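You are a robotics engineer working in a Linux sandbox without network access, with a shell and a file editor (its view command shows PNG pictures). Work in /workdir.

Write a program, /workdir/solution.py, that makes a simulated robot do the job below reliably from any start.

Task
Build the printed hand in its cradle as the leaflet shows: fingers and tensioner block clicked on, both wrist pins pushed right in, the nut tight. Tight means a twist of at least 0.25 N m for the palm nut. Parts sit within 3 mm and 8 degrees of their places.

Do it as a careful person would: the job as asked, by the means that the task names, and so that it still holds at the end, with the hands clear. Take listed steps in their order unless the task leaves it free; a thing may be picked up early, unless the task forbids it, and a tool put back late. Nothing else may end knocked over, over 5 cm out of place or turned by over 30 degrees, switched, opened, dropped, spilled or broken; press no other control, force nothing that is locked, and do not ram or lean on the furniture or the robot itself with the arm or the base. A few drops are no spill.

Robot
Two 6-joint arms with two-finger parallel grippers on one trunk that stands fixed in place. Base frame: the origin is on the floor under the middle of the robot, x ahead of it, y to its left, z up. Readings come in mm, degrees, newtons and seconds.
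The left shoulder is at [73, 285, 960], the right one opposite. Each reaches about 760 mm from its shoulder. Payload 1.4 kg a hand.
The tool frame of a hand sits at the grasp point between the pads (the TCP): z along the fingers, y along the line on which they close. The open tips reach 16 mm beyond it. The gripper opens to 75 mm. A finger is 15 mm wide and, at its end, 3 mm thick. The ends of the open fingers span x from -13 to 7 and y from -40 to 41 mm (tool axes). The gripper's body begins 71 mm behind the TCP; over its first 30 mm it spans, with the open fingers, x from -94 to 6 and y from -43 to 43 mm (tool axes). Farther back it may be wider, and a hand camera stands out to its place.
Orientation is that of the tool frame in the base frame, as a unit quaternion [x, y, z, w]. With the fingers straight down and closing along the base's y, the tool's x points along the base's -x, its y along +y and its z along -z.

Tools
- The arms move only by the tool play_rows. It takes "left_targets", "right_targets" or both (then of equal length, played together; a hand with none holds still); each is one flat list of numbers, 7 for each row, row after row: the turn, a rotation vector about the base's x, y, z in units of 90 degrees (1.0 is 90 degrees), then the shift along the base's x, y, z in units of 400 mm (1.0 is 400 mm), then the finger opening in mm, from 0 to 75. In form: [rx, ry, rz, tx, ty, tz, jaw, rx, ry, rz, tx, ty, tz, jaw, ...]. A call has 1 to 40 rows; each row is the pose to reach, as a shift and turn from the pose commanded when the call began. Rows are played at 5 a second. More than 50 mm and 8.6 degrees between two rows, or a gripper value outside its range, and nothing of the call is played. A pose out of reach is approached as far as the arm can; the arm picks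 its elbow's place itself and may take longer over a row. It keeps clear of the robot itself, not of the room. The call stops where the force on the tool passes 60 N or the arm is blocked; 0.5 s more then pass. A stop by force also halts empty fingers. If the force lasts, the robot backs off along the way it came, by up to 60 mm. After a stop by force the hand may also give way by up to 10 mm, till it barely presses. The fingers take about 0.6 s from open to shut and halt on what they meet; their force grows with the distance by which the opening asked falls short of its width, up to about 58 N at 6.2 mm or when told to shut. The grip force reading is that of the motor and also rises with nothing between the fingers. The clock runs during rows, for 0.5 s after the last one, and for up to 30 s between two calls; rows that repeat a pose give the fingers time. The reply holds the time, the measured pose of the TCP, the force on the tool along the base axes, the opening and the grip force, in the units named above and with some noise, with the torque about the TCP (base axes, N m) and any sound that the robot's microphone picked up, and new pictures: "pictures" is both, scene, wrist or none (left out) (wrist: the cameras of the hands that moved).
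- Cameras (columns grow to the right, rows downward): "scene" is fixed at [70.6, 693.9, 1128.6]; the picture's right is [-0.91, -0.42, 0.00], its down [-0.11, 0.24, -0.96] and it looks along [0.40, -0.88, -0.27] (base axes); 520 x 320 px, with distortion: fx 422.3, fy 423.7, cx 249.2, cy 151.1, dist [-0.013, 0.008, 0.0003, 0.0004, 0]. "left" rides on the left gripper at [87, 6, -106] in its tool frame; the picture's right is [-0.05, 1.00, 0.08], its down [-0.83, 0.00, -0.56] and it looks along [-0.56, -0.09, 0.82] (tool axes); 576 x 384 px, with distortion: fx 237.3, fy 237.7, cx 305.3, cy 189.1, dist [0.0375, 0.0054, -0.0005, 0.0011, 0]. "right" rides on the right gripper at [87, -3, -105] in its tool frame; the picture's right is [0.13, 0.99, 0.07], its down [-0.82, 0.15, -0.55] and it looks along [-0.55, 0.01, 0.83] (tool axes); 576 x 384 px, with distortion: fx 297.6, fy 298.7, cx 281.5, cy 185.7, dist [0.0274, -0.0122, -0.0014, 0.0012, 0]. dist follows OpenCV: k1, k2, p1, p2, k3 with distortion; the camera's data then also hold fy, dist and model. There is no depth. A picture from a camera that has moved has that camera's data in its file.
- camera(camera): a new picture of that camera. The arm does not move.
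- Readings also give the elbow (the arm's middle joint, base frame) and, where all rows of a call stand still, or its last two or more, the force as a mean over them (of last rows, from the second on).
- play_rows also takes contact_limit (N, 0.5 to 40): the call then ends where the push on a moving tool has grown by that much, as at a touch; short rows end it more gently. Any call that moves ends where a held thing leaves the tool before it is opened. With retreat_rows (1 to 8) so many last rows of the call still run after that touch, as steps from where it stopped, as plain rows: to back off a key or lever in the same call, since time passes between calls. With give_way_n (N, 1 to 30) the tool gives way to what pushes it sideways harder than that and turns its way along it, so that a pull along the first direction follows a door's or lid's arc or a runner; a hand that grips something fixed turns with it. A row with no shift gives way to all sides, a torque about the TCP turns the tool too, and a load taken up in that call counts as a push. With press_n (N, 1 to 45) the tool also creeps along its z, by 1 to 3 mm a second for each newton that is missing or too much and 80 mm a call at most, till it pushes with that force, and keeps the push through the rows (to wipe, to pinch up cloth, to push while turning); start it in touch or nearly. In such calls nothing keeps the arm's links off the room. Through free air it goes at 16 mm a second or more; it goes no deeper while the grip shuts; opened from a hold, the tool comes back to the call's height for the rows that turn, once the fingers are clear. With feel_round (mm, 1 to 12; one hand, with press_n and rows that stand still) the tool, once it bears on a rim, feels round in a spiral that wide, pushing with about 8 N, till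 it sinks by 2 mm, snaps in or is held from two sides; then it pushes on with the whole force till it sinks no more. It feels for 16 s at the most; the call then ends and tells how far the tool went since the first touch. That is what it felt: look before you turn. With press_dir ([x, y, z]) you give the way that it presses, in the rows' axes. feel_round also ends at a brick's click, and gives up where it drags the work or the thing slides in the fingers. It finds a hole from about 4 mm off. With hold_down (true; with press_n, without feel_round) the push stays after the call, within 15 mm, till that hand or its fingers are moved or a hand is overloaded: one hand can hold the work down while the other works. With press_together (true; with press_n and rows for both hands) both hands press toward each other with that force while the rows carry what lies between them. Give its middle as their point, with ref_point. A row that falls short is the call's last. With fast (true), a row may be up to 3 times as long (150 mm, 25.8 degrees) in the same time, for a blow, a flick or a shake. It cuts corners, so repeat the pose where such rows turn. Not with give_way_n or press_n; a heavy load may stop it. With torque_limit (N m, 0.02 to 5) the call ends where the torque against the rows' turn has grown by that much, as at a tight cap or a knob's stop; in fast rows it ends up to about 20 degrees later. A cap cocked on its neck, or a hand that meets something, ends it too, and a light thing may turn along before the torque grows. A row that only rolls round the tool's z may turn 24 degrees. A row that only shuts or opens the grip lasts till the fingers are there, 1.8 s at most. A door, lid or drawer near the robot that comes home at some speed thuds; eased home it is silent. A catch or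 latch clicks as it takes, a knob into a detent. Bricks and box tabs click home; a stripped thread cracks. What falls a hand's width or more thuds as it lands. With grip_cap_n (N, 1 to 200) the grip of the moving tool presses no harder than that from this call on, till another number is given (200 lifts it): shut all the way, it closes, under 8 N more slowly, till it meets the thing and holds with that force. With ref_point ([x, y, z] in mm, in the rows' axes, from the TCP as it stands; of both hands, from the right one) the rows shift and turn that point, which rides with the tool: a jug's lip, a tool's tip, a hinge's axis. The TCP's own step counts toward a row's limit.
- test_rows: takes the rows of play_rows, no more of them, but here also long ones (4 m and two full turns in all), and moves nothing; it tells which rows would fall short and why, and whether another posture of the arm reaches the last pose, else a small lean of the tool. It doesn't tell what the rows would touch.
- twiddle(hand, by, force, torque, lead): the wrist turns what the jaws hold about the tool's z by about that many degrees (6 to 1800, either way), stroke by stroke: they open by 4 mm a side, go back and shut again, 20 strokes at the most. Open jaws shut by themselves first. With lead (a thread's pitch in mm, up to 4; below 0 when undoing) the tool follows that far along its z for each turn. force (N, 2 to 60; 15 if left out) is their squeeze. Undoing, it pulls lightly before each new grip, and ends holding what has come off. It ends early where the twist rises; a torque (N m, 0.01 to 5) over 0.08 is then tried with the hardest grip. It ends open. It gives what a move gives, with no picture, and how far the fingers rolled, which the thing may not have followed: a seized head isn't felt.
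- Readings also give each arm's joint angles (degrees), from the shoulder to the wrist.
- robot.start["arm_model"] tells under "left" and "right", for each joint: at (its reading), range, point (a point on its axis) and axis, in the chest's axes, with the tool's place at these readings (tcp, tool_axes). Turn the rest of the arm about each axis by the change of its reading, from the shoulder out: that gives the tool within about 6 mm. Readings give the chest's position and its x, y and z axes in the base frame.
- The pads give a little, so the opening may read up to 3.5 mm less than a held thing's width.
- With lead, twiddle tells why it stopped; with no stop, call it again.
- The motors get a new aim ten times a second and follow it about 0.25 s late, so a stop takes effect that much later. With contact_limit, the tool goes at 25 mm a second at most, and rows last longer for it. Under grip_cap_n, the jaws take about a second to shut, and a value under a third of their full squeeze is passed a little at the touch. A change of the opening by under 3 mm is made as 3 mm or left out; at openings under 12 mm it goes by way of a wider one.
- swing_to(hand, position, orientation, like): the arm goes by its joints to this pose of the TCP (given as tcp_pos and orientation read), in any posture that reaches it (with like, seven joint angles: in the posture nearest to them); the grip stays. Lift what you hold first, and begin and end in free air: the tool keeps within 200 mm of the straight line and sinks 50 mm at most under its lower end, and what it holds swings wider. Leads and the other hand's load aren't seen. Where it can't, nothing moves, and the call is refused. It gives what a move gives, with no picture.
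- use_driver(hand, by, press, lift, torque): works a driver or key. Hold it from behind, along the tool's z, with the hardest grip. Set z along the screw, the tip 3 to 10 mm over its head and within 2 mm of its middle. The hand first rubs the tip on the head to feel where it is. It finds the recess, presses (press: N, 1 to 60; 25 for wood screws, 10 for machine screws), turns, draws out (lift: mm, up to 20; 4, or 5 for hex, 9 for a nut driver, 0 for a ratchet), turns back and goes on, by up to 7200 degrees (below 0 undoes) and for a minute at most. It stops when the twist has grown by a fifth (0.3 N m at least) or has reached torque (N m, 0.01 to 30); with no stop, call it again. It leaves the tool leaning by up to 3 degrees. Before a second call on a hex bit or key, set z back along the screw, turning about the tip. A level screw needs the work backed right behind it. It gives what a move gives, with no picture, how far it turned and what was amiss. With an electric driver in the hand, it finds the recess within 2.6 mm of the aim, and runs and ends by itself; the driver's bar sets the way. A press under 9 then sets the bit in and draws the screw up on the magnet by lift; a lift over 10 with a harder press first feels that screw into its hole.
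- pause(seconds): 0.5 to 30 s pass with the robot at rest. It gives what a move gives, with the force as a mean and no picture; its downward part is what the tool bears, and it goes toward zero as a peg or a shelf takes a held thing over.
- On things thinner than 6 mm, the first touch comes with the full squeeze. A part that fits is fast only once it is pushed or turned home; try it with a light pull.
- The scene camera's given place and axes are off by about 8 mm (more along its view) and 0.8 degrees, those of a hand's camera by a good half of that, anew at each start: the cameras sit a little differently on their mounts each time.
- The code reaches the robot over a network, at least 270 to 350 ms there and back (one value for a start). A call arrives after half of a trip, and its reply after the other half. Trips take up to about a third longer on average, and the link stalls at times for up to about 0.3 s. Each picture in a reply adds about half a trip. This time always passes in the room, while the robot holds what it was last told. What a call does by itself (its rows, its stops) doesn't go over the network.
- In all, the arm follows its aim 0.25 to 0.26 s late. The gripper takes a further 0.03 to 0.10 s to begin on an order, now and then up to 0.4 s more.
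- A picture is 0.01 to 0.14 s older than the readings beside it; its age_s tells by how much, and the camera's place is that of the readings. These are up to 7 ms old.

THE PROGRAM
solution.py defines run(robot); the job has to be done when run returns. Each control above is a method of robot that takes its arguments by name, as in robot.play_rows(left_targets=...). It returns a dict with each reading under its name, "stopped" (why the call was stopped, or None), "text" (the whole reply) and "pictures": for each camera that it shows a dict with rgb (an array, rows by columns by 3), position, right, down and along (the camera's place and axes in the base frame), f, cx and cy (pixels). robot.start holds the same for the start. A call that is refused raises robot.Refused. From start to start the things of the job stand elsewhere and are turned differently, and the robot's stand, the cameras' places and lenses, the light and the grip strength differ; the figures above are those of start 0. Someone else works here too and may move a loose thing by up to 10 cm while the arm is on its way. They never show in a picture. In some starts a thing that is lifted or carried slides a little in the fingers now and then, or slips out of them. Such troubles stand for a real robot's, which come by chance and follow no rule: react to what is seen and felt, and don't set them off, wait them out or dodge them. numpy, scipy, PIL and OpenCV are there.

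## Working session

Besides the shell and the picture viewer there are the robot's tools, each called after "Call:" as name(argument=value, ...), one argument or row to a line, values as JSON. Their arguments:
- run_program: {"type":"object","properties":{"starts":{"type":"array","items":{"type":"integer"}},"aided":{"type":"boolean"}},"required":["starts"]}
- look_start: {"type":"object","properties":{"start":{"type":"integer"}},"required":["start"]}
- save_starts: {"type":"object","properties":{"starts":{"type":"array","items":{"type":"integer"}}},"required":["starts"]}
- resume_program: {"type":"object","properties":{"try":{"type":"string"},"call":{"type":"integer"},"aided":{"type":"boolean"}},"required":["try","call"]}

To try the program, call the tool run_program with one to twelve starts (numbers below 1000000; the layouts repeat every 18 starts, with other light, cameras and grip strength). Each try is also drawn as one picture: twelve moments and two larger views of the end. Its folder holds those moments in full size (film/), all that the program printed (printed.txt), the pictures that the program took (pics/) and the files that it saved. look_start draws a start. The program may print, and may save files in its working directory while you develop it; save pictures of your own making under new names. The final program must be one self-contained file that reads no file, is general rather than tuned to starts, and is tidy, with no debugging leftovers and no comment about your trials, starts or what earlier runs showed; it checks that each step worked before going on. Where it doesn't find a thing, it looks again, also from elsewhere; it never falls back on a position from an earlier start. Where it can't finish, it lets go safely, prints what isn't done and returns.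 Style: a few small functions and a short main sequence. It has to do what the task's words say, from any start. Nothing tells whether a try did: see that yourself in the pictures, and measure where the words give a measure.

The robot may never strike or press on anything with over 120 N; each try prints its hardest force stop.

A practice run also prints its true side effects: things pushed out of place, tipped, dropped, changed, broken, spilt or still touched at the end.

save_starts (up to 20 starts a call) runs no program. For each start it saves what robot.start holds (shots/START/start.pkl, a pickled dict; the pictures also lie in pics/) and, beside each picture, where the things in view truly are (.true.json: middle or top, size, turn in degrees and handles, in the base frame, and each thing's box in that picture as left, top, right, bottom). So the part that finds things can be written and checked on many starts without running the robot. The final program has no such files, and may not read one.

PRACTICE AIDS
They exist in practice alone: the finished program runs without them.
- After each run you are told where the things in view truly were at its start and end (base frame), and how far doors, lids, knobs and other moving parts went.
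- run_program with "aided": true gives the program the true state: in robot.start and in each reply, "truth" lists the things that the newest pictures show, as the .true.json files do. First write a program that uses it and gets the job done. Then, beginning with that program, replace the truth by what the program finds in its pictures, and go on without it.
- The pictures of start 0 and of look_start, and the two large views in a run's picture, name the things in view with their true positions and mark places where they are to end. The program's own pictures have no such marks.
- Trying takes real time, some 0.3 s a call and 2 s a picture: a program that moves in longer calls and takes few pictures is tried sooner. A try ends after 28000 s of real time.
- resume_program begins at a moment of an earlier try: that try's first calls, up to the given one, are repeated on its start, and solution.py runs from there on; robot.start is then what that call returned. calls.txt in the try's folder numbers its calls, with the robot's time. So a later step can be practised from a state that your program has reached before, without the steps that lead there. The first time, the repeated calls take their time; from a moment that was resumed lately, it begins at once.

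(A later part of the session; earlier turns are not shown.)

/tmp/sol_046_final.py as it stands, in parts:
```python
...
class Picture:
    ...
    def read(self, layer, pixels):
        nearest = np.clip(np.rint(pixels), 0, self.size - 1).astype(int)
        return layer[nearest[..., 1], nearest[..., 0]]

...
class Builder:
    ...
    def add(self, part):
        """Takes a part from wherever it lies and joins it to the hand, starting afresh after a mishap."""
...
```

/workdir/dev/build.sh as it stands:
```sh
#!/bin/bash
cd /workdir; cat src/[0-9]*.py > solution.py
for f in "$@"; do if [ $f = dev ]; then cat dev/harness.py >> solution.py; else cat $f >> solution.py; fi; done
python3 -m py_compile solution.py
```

View /workdir/v/end0.png

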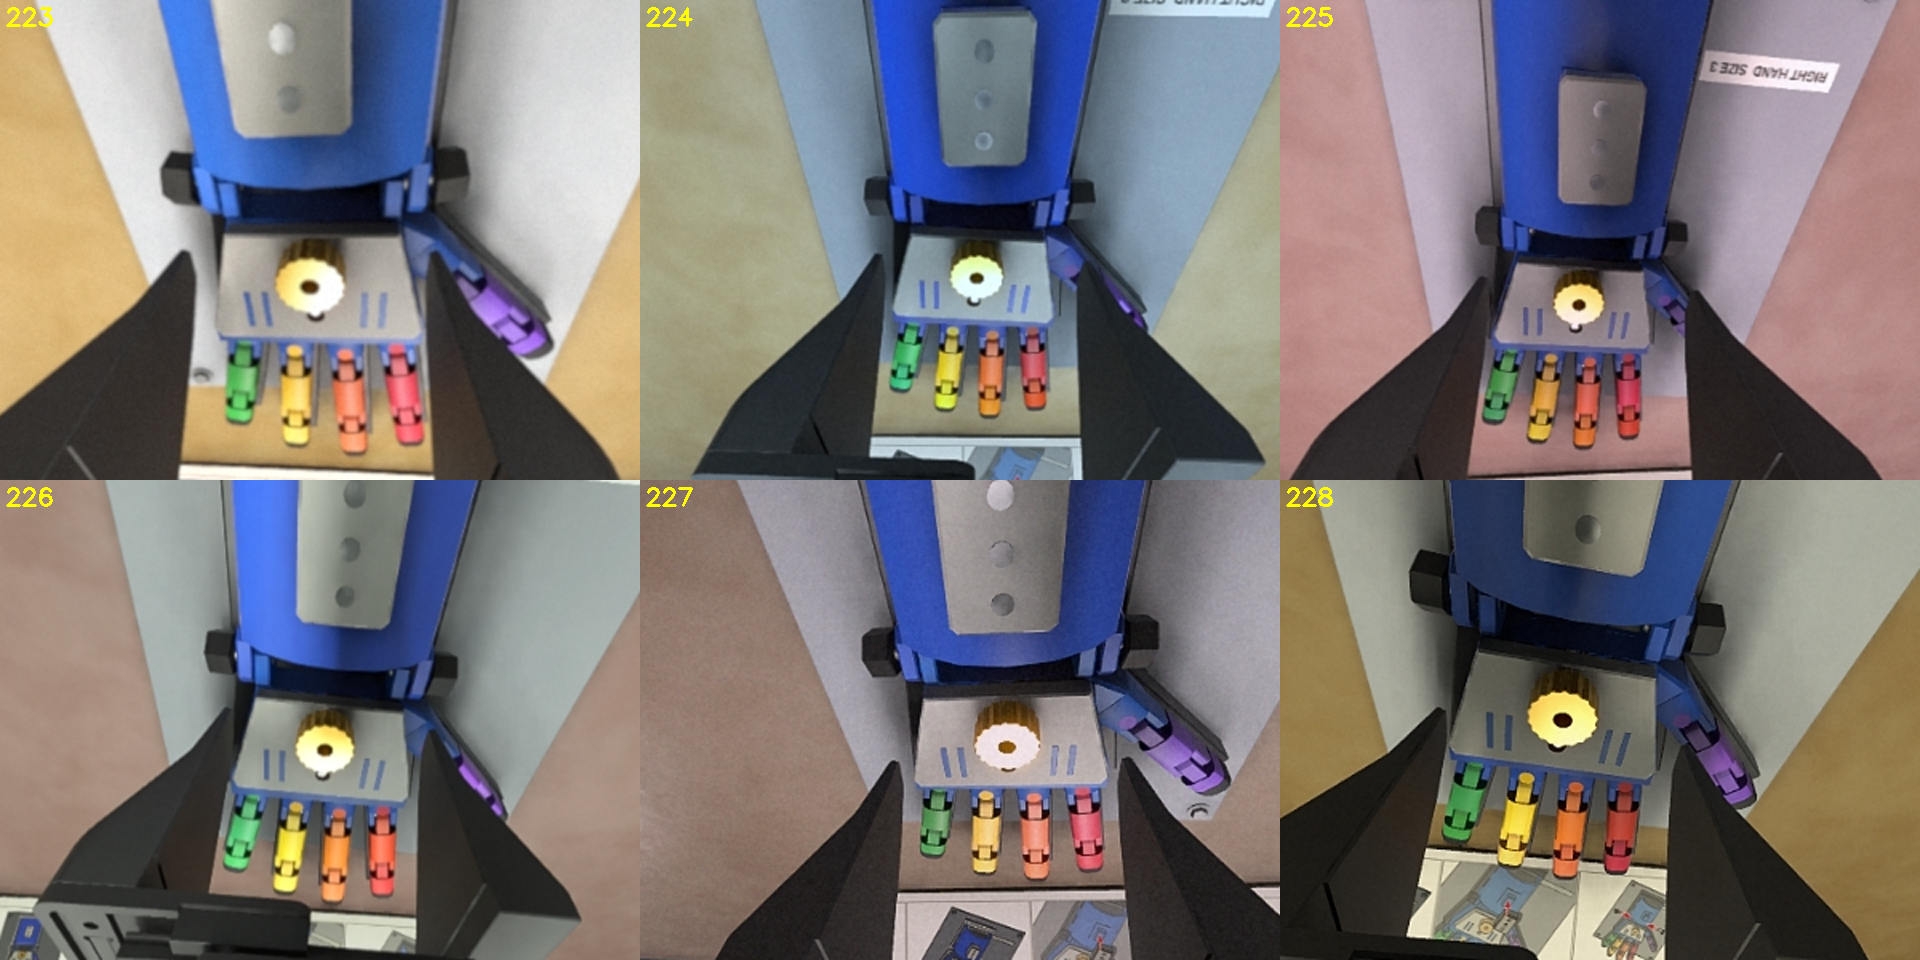

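View /workdir/v/end1.png

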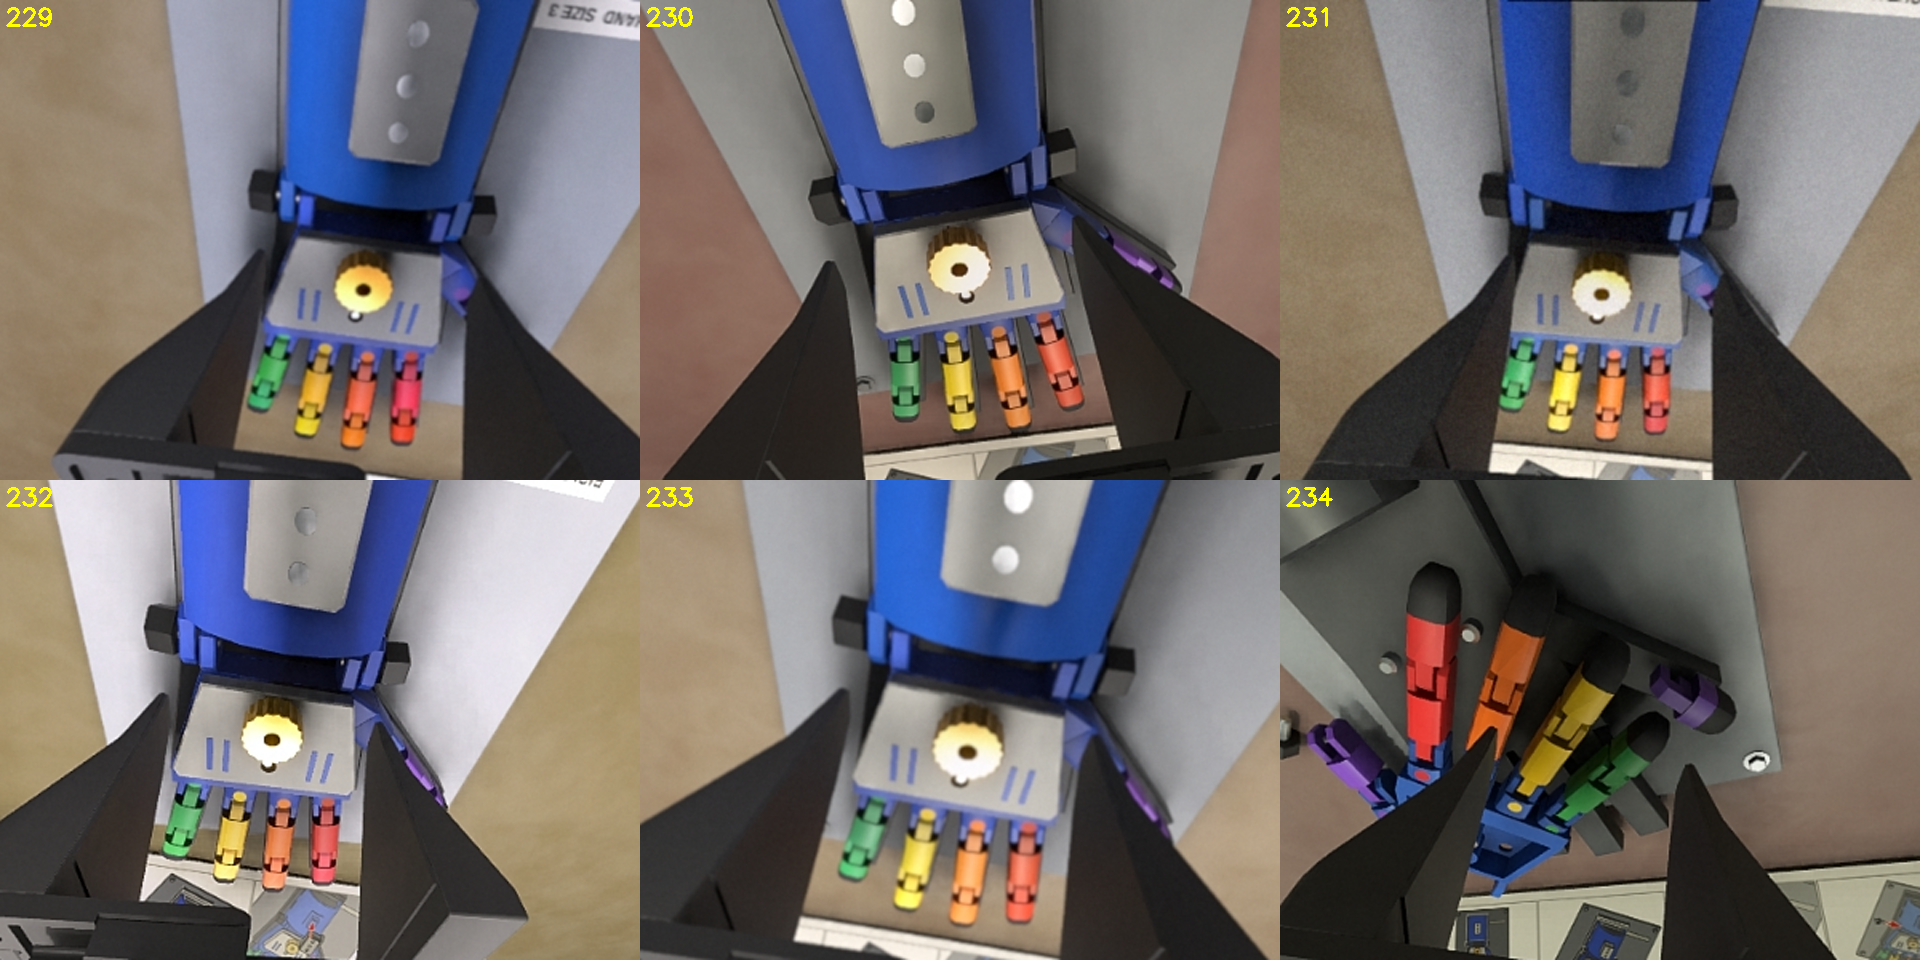

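```bash
cd /workdir; wc -l dev/harness.py; cat dev/harness.py | head -150; python3 -m pyflakes /tmp/sol_046_final.py 2>&1 | head
```

```text
94 dev/harness.py


# ================= development harness
import pickle, sys, time, traceback, zlib
np.set_printoptions(suppress=True, precision=1, linewidth=200)
_run = run; ONLY = None
def _f(v, p=1): return '[' + ' '.join('%.*f' % (p, x) for x in v) + ']'
class Enough(BaseException): pass
class Logged:
    def __init__(s, robot):
        s.r, s.start, s.Refused, s.n, s.truth = robot, robot.start, robot.Refused, 0, None
        s.f = None if getattr(robot, 'replay', 0) == 1 else open('log.pkl', 'wb'); s.put('start', {}, robot.start)
    def put(s, name, kw, r):
        if s.f: pickle.dump(zlib.compress(pickle.dumps((name, kw, r)), 1), s.f); s.f.flush()
    def __getattr__(s, name):
        def call(**kw):
            if s.n > (900 if ONLY else 2300) or time.time() - T0 > 6600: raise Enough()
            r = getattr(s.r, name)(**kw); s.n += 1; s.put(name, kw, r); s.last = r
            if r.get('truth') and r.get('pictures'): s.truth = r['truth']
            extra = [l for l in r['text'].split('\n') if not l.startswith(('t:', 'left_', 'right_', 'chest', 'left joints', 'right joints', 'picture', 'truth', 'stops so'))] if name != 'camera' else []
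            o = {k: v for k, v in kw.items() if 'targets' not in k and k != 'press_dir'}
            if extra:
                h = kw.get('hand') or ('left' if 'left_targets' in kw else 'right')
                print(f'    #{s.n} {name} F={r.get(h + "_ft_force")} w={r.get(h + "_opening")}', ' | '.join(extra)[:300])
            return r
        return call
def _wrap(owner, name, after):
    f = getattr(owner, name) if owner else globals()[name]
    def g(*a, **k):
        out = f(*a, **k); after(out, *a); return out
    setattr(owner, name, g) if owner else globals().__setitem__(name, g)
def _truth(w, p):
    if not LOG.truth or not p.frame: return ''
    m = w.middle(p); t = min(LOG.truth, key=lambda t: norm(np.array(t['centre']) - m) + 30 * (p.name.split()[-1] not in t['name']))
    return f"| true {_f(np.array(t['centre']) - m)} {t['yaw']:.0f} {t.get('tilt')}" if p.name.split()[-1] in t['name'] else ''
def _pose(T): return _f(np.r_[T[:3, 3], yaw_of(T), np.degrees(np.arccos(np.clip(T[2, 2], -1, 1)))], 0)
def _plan(out, w, arms, p, c):
    g, relay = out
    print(f'#{LOG.n} t={time.process_time():.0f} PLAN {p.name} at', _pose(p.pose()), *([g.arm.side, 'cost %.0f w %.0f' % (g.cost, g.width), 'lean %.0f' % np.degrees(np.arcsin(-(p.pose() @ g.hold)[2, 0])), 'slack' + _f(g.slack, 0) if any(g.slack) else ''] if g else ['NONE']), '' if relay is None else f'relay {_pose(relay)}')
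_wrap(None, 'plan', _plan); _wrap(None, 'plan_aside', _plan)
_wrap(Builder, 'seek_palm', lambda out, b, s: print(f'  #{LOG.n} SEEK', *map(_pose, out), EX[-9:], [t for t in LOG.truth or [] if 'printed' in t['name']][:1])); EX = []
_wrap(World, 'examine', lambda out, *a: EX.append('%.2f' % out.edges))
_wrap(World, 'find', lambda out, w, t, views, *a: setattr(t, 'score', out) or len(views) < 18 and print(f'  #{LOG.n} find {t.name} {len(views)}v {t.score:.2f}', _pose(t.pose()) if out else 'NOT FOUND', _truth(w, t)))
def _track(out, w, v, t, *a):
    t.seen = out
    if out:
        a, b = moved(out.pose, t.shape.middle), moved(w.seen_from(v, t.pose()), t.shape.middle)
        t.news = 'e=%.2f c=%.2f lat %.1f ray %.1f rot %.1f' % (out.edges, out.colours, norm(np.cross(a, unit(b))), norm(a) - norm(b), norm(twist(inv(out.pose) @ w.seen_from(v, t.pose()))[:3]))
    else: t.news = 'unseen'
_wrap(World, 'track', _track)
_wrap(Builder, 'confirm', lambda out, b, p: print(f'  #{LOG.n} confirm {out} {p.news}', _truth(b.world, p)))
_wrap(Builder, 'inspect_hold', lambda out, b, p, *a: print(f'  #{LOG.n} hold w={b.arm.opening} {p.news}', _f(twist(p.frame.local() @ b.grasp.hold)), _truth(b.world, p)))
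def _off(b, p): return _f(twist(inv(b.seat(p)) @ p.pose()))
_wrap(Builder, 'lower', lambda out, b, p, *a: print(f'  #{LOG.n} LOWER {p.name}', _off(b, p), 'base', _off(b, p.base) if p.base is not b.cradle else ''))
_wrap(Builder, 'mount', lambda out, b, p, *a: print(f'  #{LOG.n} RESULT {p.name} {p.news}', _off(b, p), _truth(b.world, p)))
_wrap(Builder, 'fasten', lambda out, b, p: print(f'  #{LOG.n} FAST {p.name} True real={time.time() - T0:.0f}'))
_wrap(None, 'plan_bridge', lambda out, *a: print(f'  #{LOG.n} BRIDGE', out[0].side, '[%.0f]' % out[2], _f(out[0].joints(out[1]), 0)))
_wrap(Builder, 'wind', lambda out, b, c, w: print(f'  #{LOG.n} WIND {-1 if out is None else out:.2f} z={b.parts[13].places[0][2, 3]:.1f}', *TQ) or TQ.clear()); TQ = []
_wrap(Arm, 'turn', lambda out, arm, poses, *a: TQ.append('%d:%.0f/%.0f' % (len(poses), 100 * arm.torque[2], norm((arm.tool() - poses[-1])[:3, 3]))))
def _press(out, arm, T, force=0, *a):
    if force > 4.5: print(f'      #{LOG.n} press {force:.0f}', _f(arm.force, 0), _f(arm.torque, 2), _f(twist(inv(np.reshape(T, (-1, 4, 4))[0]) @ arm.tool())), arm.heard.upper())
_wrap(Arm, 'press', _press)
T0 = time.time()
_add = Builder.add
def _add2(b, p):
    if p.base is not b.cradle and not p.base.mounted or ONLY and not any(word in p.name for word in ONLY): return
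    try: return _add(b, p)
    except Trouble: print('NOT DONE', p.name)
    except Exception: traceback.print_exc(file=sys.stdout); raise Enough()
    if b.grasp: b.recover(p)
_dh = Builder.drive_home
Builder.drive_home = lambda b, pins: all(p.mounted for p in pins) and _dh(b, pins)
_wrap(Builder, 'gauge', lambda out, b, v, p: print(f'  #{LOG.n} GAUGE {p.name} {out:.1f} e=0.00', 'cuff', _off(b, p.base), _truth(b.world, p)))
_wrap(Builder, 'tap', lambda out, b, p, *a: print(f'  #{LOG.n} TAP {p.name}'))
_wrap(Builder, 'bridge', lambda out, b, p, rocks: print(f'  #{LOG.n} BRIDGED {p.name} {out}/{rocks} {b.arm.heard}'))
_wrap(Builder, 'sort_by_hue', lambda out, b, k: print('HUES', k, *['%s %.0f>%.0f' % (p.colour, np.median(p.hues), p.tint[0]) for p in b.parts if k in p.name and p.frame]))
_wrap(None, 'plan_lift', lambda out, *a: any(out) and print(f'  #{LOG.n} SHIFT', _f(out, 0)))
Builder.add = _add2
_dis = Builder.dislodged
def _dis2(b):
    out = list(_dis(b)); p = b.parts[0]; s = p.mounted and p.seen
    if s: print(f'  #{LOG.n} SEAT {len(out)} e={s.edges:.2f} st={s.view.stretch:.2f}', _f(twist(inv(b.seat(p)) @ s.view.camera() @ b.world.rescaled(s.pose))))
    return out
Builder.dislodged = _dis2
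_wrap(Builder, 'take_stock', lambda out, b: print('STOCK scale %.3f level %.1f' % (b.world.scale, b.world.level), _pose(b.cradle.pose()), _pose(b.world.things[-1].pose()), ' '.join('%.2f' % p.score if p.frame else 'NO:' + p.name for p in b.parts)))
_wrap(Builder, '__init__', lambda out, b, *a: globals().__setitem__('B', b))
def run(robot):
    global LOG
    LOG = Logged(robot); out = sys.stdout
    if LOG.f: sys.stdout = open('log.txt', 'w', buffering=1)
    try: _run(LOG)
    except Enough: print('ENOUGH Error')
    except Exception: traceback.print_exc(file=sys.stdout)
    finally: sys.stdout = out
python3.13: No module named pyflakes
```

```bash
cd /workdir; sed -n '1636,1745p;1925,1990p' /tmp/sol_046_final.py; for d in runs/046_*; do echo "== $d"; grep -c . $d/printed.txt; grep -n "Traceback\|Error\|KNOCK\|Not done\|Stopped\|built\|Done" $d/printed.txt | cut -c1-170 | head -8; done
```

```text
    def let_go(self, opening, height=50):
        self.grasp = None
        self.arm.grip(opening)
        self.arm.rise(height)

    def fetch(self, part, only_aside=False):
        """Gets a part into a hand that can mount it, setting it down on the way where another grasp is needed."""
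        world, planner = self.world, plan_aside if only_aside else plan
        if not part.frame:
            self.locate(part, world.middle(self.cradle))
        sure = part.frame.parent is part.base
        for _ in range(8):
            (grasp, relay), spot = planner(world, self.arms, part, self.cradle), world.middle(part)
            if not self.approach(part, grasp, sure):
                self.locate(part, spot)
                sure = norm(world.middle(part) - spot) < 5
                continue
            sure = False
            if not grasp.width:
                self.drag(part, relay)
                continue
            self.seize(part, grasp)
            self.lift(part)
            if relay is not None:
                self.set_down(part, relay)
            if relay is None or only_aside:
                return
        raise Trouble('it could not be taken')

    def make_room(self, part):
        """Moves aside what a part will overhang, since that could later not be lifted without the hand."""
        T = part.base.pose() @ self.world.rescaled(part.places[0])
        for other in self.parts:
            if other is not part and other.frame and not other.touched and beneath(self.world, other, part, T, 10):
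                try:
                    self.fetch(other, only_aside=True)
                except Trouble as trouble:
                    self.note(other, trouble)
                    self.recover(other)

    def recover(self, part):
        """After a mishap: lifts the hand clear, lays down what it still holds, and looks for the part afresh."""
        arm, world = self.arm, self.world
        if not self.grasp:
            arm.grip(arm.opening + 8)
        arm.rise(np.clip(world.level + 110 - arm.tool()[2, 3], 5, 60))
        if self.grasp and arm.opening > 2:
            self.grasp = self.grasp._replace(width=arm.opening)
            self.set_down(part, plan_rest(world, arm, part, self.cradle))
        self.grasp = None
        arm.grip(75)
        if part.frame and part.frame.parent is not part.base:
            if not (self.confirm(part) and near(part.pose(), self.seat(part), 15, 25)):
                self.locate(part, world.middle(part))
            elif near(part.pose(), self.seat(part), 3.5, 8):
                self.count_in(part)

    def see_palm(self, least=0.4):
        """Lists the palm's pose if the latest picture shows it on or beside the cradle's pegs."""
        return self.world.clearest([self.world.track(self.arm.view, self.parts[0], 20, 0.25, turns=around(16, 4))], least)

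    def seek_palm(self, spot):
        """Lists the palm's pose if it lies anywhere round a spot, be it on top of the cradle."""
        world, palm, views = self.world, self.parts[0], self.surround(spot)
        patches = world.spots(views, palm, at(*spot), (200, 200))[:3]
        return world.clearest(world.examine(view, palm, patch, palm.rests) for view in views for patch in patches)

    def dislodged(self):
        palm, play = self.parts[0], 5.5 + 5 * self.arm.view.stretch
        return [T for T in self.see_palm() if not near(T, self.seat(palm), play, 6)] if palm.mounted else []

    def check_cradle(self, part):
        """The hand has to be in its cradle, unless it hangs on the held part and is about to go back down with that."""
        for T in self.dislodged():
            hangs = self.grasp and near(T @ inv(self.parts[0].pose()) @ self.seat(part), part.pose(), 6, 20)
            if len(part.mishaps) < 3 and not hangs:
                raise Trouble('the hand is not in its cradle')

    def reseat(self):
        """Puts the hand back if it has been knocked off the cradle's pegs."""
        palm = self.parts[0]
        self.overview()
        afar = [] if self.see_palm(0.25) else self.seek_palm(self.world.middle(palm))
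        for T in [T for T in afar if not near(T, self.seat(palm), 15, 14)] if afar else self.dislodged():
            self.world.put(palm, T, self.world.table, ON_CRADLE)
            palm.mounted = palm.done = False
            self.add(palm)

    # Joining

    def lower(self, part, nudge):
        """Lines a held part up with its place and brings it there. Returns how far off it comes to rest."""
        arm, way, start = self.arm, part.base.pose()[:3, :3] @ unit(part.entry), norm(part.entry) * self.world.scale + 3
        hold = at(*nudge) @ self.inspect_hold(part, True)
        arm.settle(at(*way * (start + 6)) @ self.seat(part) @ hold, 2)
        self.doubt_hand()
        hold = at(*nudge) @ self.inspect_hold(part)
        self.check_cradle(part)
        arm.settle(at(*way * start) @ self.seat(part) @ hold, 0.7 + 1.3 * abs(way))
        steer = (self.true_place(part) - self.seat(part))[:3, 3] if 'pin' in part.name else 0 * way  # to the palm's hole
        arm.creep(at(*steer) @ self.seat(part) @ hold, way * start - steer)
        self.doubt_hand()
        self.inspect_hold(part)
        return (part.pose() - self.seat(part))[:3, 3]

    def insert(self, part):
        entry = part.base.pose()[:3, :3] @ part.entry
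        for nudge in NUDGES:
            off, way, play = self.lower(part, nudge), unit(entry), 1.5 + 0.7 * any(nudge) if part.name == 'nut' else 2.7
            if 'snap' in self.arm.heard or off @ way < (4.5 if part.clicks else 3.5) and norm(np.cross(off, way)) < play:

    def note(self, part, trouble):
        print(f'{part.name}: {trouble}')
        part.mishaps.append(self.arm.tool())

    def add(self, part):
        """Takes a part from wherever it lies and joins it to the hand, starting afresh after a mishap."""
        for attempt in range(5):
            try:
                if attempt:
                    self.recover(part)
                if attempt and self.parts[0].mounted:
                    self.reseat()
                if not part.mounted:
                    self.make_room(part)
                    self.fetch(part)
                    self.mount(part)
                self.fasten(part)
                part.done = True
                return
            except Trouble as trouble:
                self.note(part, trouble)
        raise Trouble(f'the {part.name} could not be put on')

    def withdraw(self):
        """Lays down what is still held and takes both hands away from the work."""
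        with contextlib.suppress(Trouble):
            if self.grasp:
                self.recover(self.held)
        for arm in self.arms:
            with contextlib.suppress(Trouble):
                arm.park()


def run(robot):
    builder = Builder(robot)
    *hand, first_pin, second_pin, block = builder.parts
    pins = [first_pin, second_pin]
    try:
        builder.take_stock()
        for part in hand + [first_pin]:
            builder.add(part)
        builder.drive_home([first_pin])
        for part in second_pin, block:
            builder.add(part)
            builder.drive_home(pins)
        builder.centre_cuff(block, pins)
    except Trouble as trouble:
        print(f'Stopped: {trouble}.')
    builder.withdraw()
    undone = [part.name for part in builder.parts if not part.done]
    print('Not done: ' + ', '.join(undone) if undone else 'The hand is built.')
== runs/046_start236
0
== runs/046_start237
0
== runs/046_start238
0
== runs/046_start240
0
== runs/046_start241
0
== runs/046_start245
0
== runs/046_start248
0
== runs/046_start251
0
== runs/046_start252
0
== runs/046_start253
0
== runs/046_start270
0
== runs/046_start271
0
```

```bash
cd /workdir; for d in runs/046_*; do echo "== $d seeks=$(grep -c SEEK $d/log.txt)"; grep -n "Traceback\|Error\|KNOCK\|Not done\|NOT DONE\|Stopped\|is built\|SEEK" $d/log.txt | cut -c1-130 | head -9; done
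python3 - <<'E'
import ast, builtins, symtable
src=open('/tmp/sol_046_final.py').read()
ns={}; exec(compile(src,'s','exec'),ns)
miss=set()
def walk(t):
    for s in t.get_symbols():
        if s.is_referenced() and s.is_global() and s.get_name() not in ns and not hasattr(builtins,s.get_name()): miss.add(s.get_name())
    for c in t.get_children(): walk(c)
walk(symtable.symtable(src,'s','exec')); print('undefined',miss)
E
grep -n "\.seen\b\|\.news\b\|truth\|open(\|touched" /tmp/sol_046_final.py; grep -n "\.score\b" /tmp/sol_046_final.py
```

```text
== runs/046_start236 seeks=2
214:KNOCK [37 -45 0 32] [377 -398 765 28 0]
250:  #659 SEEK ['0.35', '0.12', '0.14', '0.26', '0.08', '0.10', '0.34', '0.00', '0.07'] [{'name': 'printed palm', 'centre': [387.
290:  #754 SEEK [367 -397 767 22 1] ['0.33', '0.09', '0.11', '0.26', '0.08', '0.11', '0.47', '0.00', '0.09'] [{'name': 'printed pa
463:The hand is built.
== runs/046_start237 seeks=12
135:KNOCK [36 -49 0 -28] [377 -403 751 -31 0]
187:  #462 SEEK ['0.20', '0.08', '0.08', '0.28', '0.09', '0.12', '0.26', '0.08', '0.03'] [{'name': 'printed palm', 'centre': [398.
241:  #574 SEEK ['0.16', '0.07', '0.08', '0.28', '0.08', '0.04', '0.27', '0.08', '0.04'] [{'name': 'printed palm', 'centre': [398.
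299:  #700 SEEK ['0.15', '0.07', '0.09', '0.29', '0.07', '0.04', '0.25', '0.07', '0.03'] [{'name': 'printed palm', 'centre': [398.
369:  #874 SEEK ['0.16', '0.09', '0.07', '0.25', '0.05', '0.08', '0.25', '0.06', '0.08'] [{'name': 'printed palm', 'centre': [398.
419:NOT DONE red tip
474:  #1079 SEEK ['0.17', '0.09', '0.07', '0.31', '0.03', '0.11', '0.26', '0.03', '0.09'] [{'name': 'printed palm', 'centre': [398
525:  #1179 SEEK ['0.18', '0.10', '0.08', '0.31', '0.07', '0.11', '0.26', '0.02', '0.08'] [{'name': 'printed palm', 'centre': [398
576:  #1279 SEEK ['0.18', '0.11', '0.09', '0.31', '0.03', '0.10', '0.27', '0.06', '0.08'] [{'name': 'printed palm', 'centre': [398
== runs/046_start238 seeks=1
211:KNOCK [45 -14 0 -22] [465 -364 753 -23 0]
217:  #564 SEEK [458 -373 755 -17 0] ['0.27', '0.22', '0.35', '0.19', '0.47', '0.57', '0.30', '0.28', '0.50'] [{'name': 'printed p
411:The hand is built.
== runs/046_start240 seeks=14
226:KNOCK [9 -66 0 -22] [516 -313 767 -19 0]
252:  #722 SEEK ['0.19', '0.01', '0.01', '0.57', '0.32', '0.33', '0.04', '0.20', '0.29'] [{'name': 'printed palm', 'centre': [538.
259:  #741 SEEK ['0.57', '0.32', '0.33', '0.04', '0.20', '0.29', '0.05', '0.19', '0.30'] [{'name': 'printed palm', 'centre': [538.
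269:  #774 SEEK ['0.29', '0.05', '0.19', '0.30', '0.44', '0.27', '0.05', '0.16', '0.30'] [{'name': 'printed palm', 'centre': [540.
287:NOT DONE red tip
291:  #924 SEEK ['0.13', '0.23', '0.13', '0.15', '0.10', '0.52', '0.05', '0.18', '0.22'] [{'name': 'printed palm', 'centre': [540.
336:  #1060 SEEK ['0.05', '0.18', '0.22', '0.77', '0.28', '0.37', '0.04', '0.16', '0.18'] [{'name': 'printed palm', 'centre': [540
401:  #1194 SEEK ['0.77', '0.28', '0.37', '0.04', '0.16', '0.18', '0.04', '0.17', '0.28'] [{'name': 'printed palm', 'centre': [540
409:  #1220 SEEK ['0.16', '0.18', '0.04', '0.17', '0.28', '0.60', '0.04', '0.17', '0.28'] [{'name': 'printed palm', 'centre': [540
== runs/046_start241 seeks=1
183:KNOCK [66 74 0 -44] [507 306 765 -48 0]
185:Stopped: stopped in row 5 (left hand): the held thing left the tool; the commanded pose is now the measured one.
187:  #504 SEEK ['0.25', '0.27', '0.14', '0.23', '0.20', '0.59', '0.02', '0.01', '0.26'] [{'name': 'printed palm', 'centre': [426.
188:Not done: red tip, purple tip, tendon bar, cover, nut, cuff, first wrist pin, second wrist pin, tensioner block
== runs/046_start245 seeks=10
224:KNOCK [15 74 0 39] [524 221 756 32 0]
258:  #783 SEEK ['0.01', '0.10', '0.04', '0.02', '0.11', '0.10', '0.21', '0.03', '0.11'] [{'name': 'printed palm', 'centre': [531.
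292:  #898 SEEK ['0.03', '0.11', '0.49', '0.02', '0.09', '0.03', '0.09', '0.19', '0.02'] [{'name': 'printed palm', 'centre': [531.
303:  #938 SEEK ['0.09', '0.03', '0.09', '0.19', '0.02', '0.75', '0.02', '0.04', '0.23'] [{'name': 'printed palm', 'centre': [531.
338:  #1068 SEEK ['0.02', '0.04', '0.23', '0.02', '0.08', '0.03', '0.09', '0.20', '0.03'] [{'name': 'printed palm', 'centre': [531
347:NOT DONE red tip
387:  #1273 SEEK ['0.00', '0.08', '0.06', '0.05', '0.09', '0.11', '0.06', '0.03', '0.12'] [{'name': 'printed palm', 'centre': [544
399:  #1315 SEEK ['0.00', '0.09', '0.05', '0.05', '0.08', '0.10', '0.17', '0.02', '0.12'] [{'name': 'printed palm', 'centre': [541
430:  #1456 SEEK ['0.80', '0.26', '0.25', '-0.00', '0.08', '0.04', '0.11', '0.20', '0.03'] [{'name': 'printed palm', 'centre': [54
== runs/046_start248 seeks=2
218:KNOCK [19 43 0 25] [478 254 760 22 0]
245:  #714 SEEK ['0.31', '0.00', '0.08', '0.15', '0.00', '0.06', '0.24', '0.08', '0.09'] [{'name': 'printed palm', 'centre': [492.
251:  #733 SEEK [474 252 762 22 1] ['0.31', '0.00', '0.08', '0.15', '0.00', '0.11', '0.52', '0.07', '0.10'] [{'name': 'printed pal
429:The hand is built.
== runs/046_start251 seeks=14
169:KNOCK [7 36 0 92] [428 -340 756 98 0]
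203:  #603 SEEK ['0.27', '0.17', '0.79', '0.31', '0.08', '0.17', '0.00', '0.12', '0.00'] [{'name': 'printed palm', 'centre': [414.
239:  #724 SEEK ['0.12', '0.00', '0.74', '0.35', '0.07', '0.23', '0.00', '0.14', '0.00'] [{'name': 'printed palm', 'centre': [414.
245:  #748 SEEK ['0.00', '0.55', '0.73', '0.37', '0.08', '0.22', '0.00', '0.14', '0.00'] [{'name': 'printed palm', 'centre': [414.
251:  #772 SEEK ['0.00', '0.52', '0.73', '0.33', '0.07', '0.21', '0.00', '0.14', '0.00'] [{'name': 'printed palm', 'centre': [414.
254:NOT DONE red tip
265:  #823 SEEK ['0.14', '0.00', '0.74', '0.30', '0.08', '0.21', '0.00', '0.18', '0.00'] [{'name': 'printed palm', 'centre': [415.
277:  #872 SEEK ['0.18', '0.00', '0.71', '0.31', '0.06', '0.19', '0.00', '0.17', '0.00'] [{'name': 'printed palm', 'centre': [415.
290:  #924 SEEK ['0.17', '0.00', '0.78', '0.24', '0.09', '0.22', '0.00', '0.20', '0.00'] [{'name': 'printed palm', 'centre': [420.
== runs/046_start252 seeks=0
394:The hand is built.
== runs/046_start253 seeks=0
349:The hand is built.
== runs/046_start270 seeks=0
445:The hand is built.
== runs/046_start271 seeks=0
384:The hand is built.
undefined {'x', 'bearing', 'y', 'knuckle'}
990:        best, tried, rests = (thing.least_score, None, []), 0, thing.rests if thing.touched else thing.rests[:1]
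1076:        self.touched, self.mounted, self.done, self.mishaps = False, False, False, []
1550:        world.put(part, part.pose(), world.table, ON_CRADLE if part.touched and highest > world.level else ON_TABLE)
1592:        T, part.touched = tool_pose(grasp, part.pose()), True
1669:            if other is not part and other.frame and not other.touched and beneath(self.world, other, part, T, 10):
824:        self.score = self.edges * np.sqrt(self.colours)
828:    return sighting.score
967:        return min((sighting for sighting in sightings if sighting is best or sighting.score > 0.7 * best.score),
997:                score = sum(sighting.score * self.apart(sighting) for sighting in sightings) / (len(sightings) + 0.2)
1027:            if best and best.score > 0.25:
1029:                sightings += [sighting for sighting in found if sighting.score > 0.6 * best.score
```

```bash
cd /workdir; dev/build.sh; cmp solution.py /tmp/sol_046_final.py && echo identical; grep -c "harness\|KNOCK\|truth\|pickle\|open(" solution.py
python3 - <<'E'
import builtins, symtable
for f in '/tmp/sol_045.py','/workdir/solution.py':
    src=open(f).read(); ns={}; exec(compile(src,'s','exec'),ns); miss=set()
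    def walk(t):
        for s in t.get_symbols():
            if s.is_referenced() and s.is_global() and s.get_name() not in ns and not hasattr(builtins,s.get_name()): miss.add((t.get_name(),s.get_name()))
        for c in t.get_children(): walk(c)
    walk(symtable.symtable(src,'s','exec')); print(f, callable(ns['run']), sorted(miss))
E
tail -5 solution.py
```

```text
identical
0
/tmp/sol_045.py True [('top', 'bearing'), ('top', 'knuckle'), ('top', 'x'), ('top', 'y')]
/workdir/solution.py True [('top', 'bearing'), ('top', 'knuckle'), ('top', 'x'), ('top', 'y')]
    except Trouble as trouble:
        print(f'Stopped: {trouble}.')
    builder.withdraw()
    undone = [part.name for part in builder.parts if not part.done]
    print('Not done: ' + ', '.join(undone) if undone else 'The hand is built.')
```

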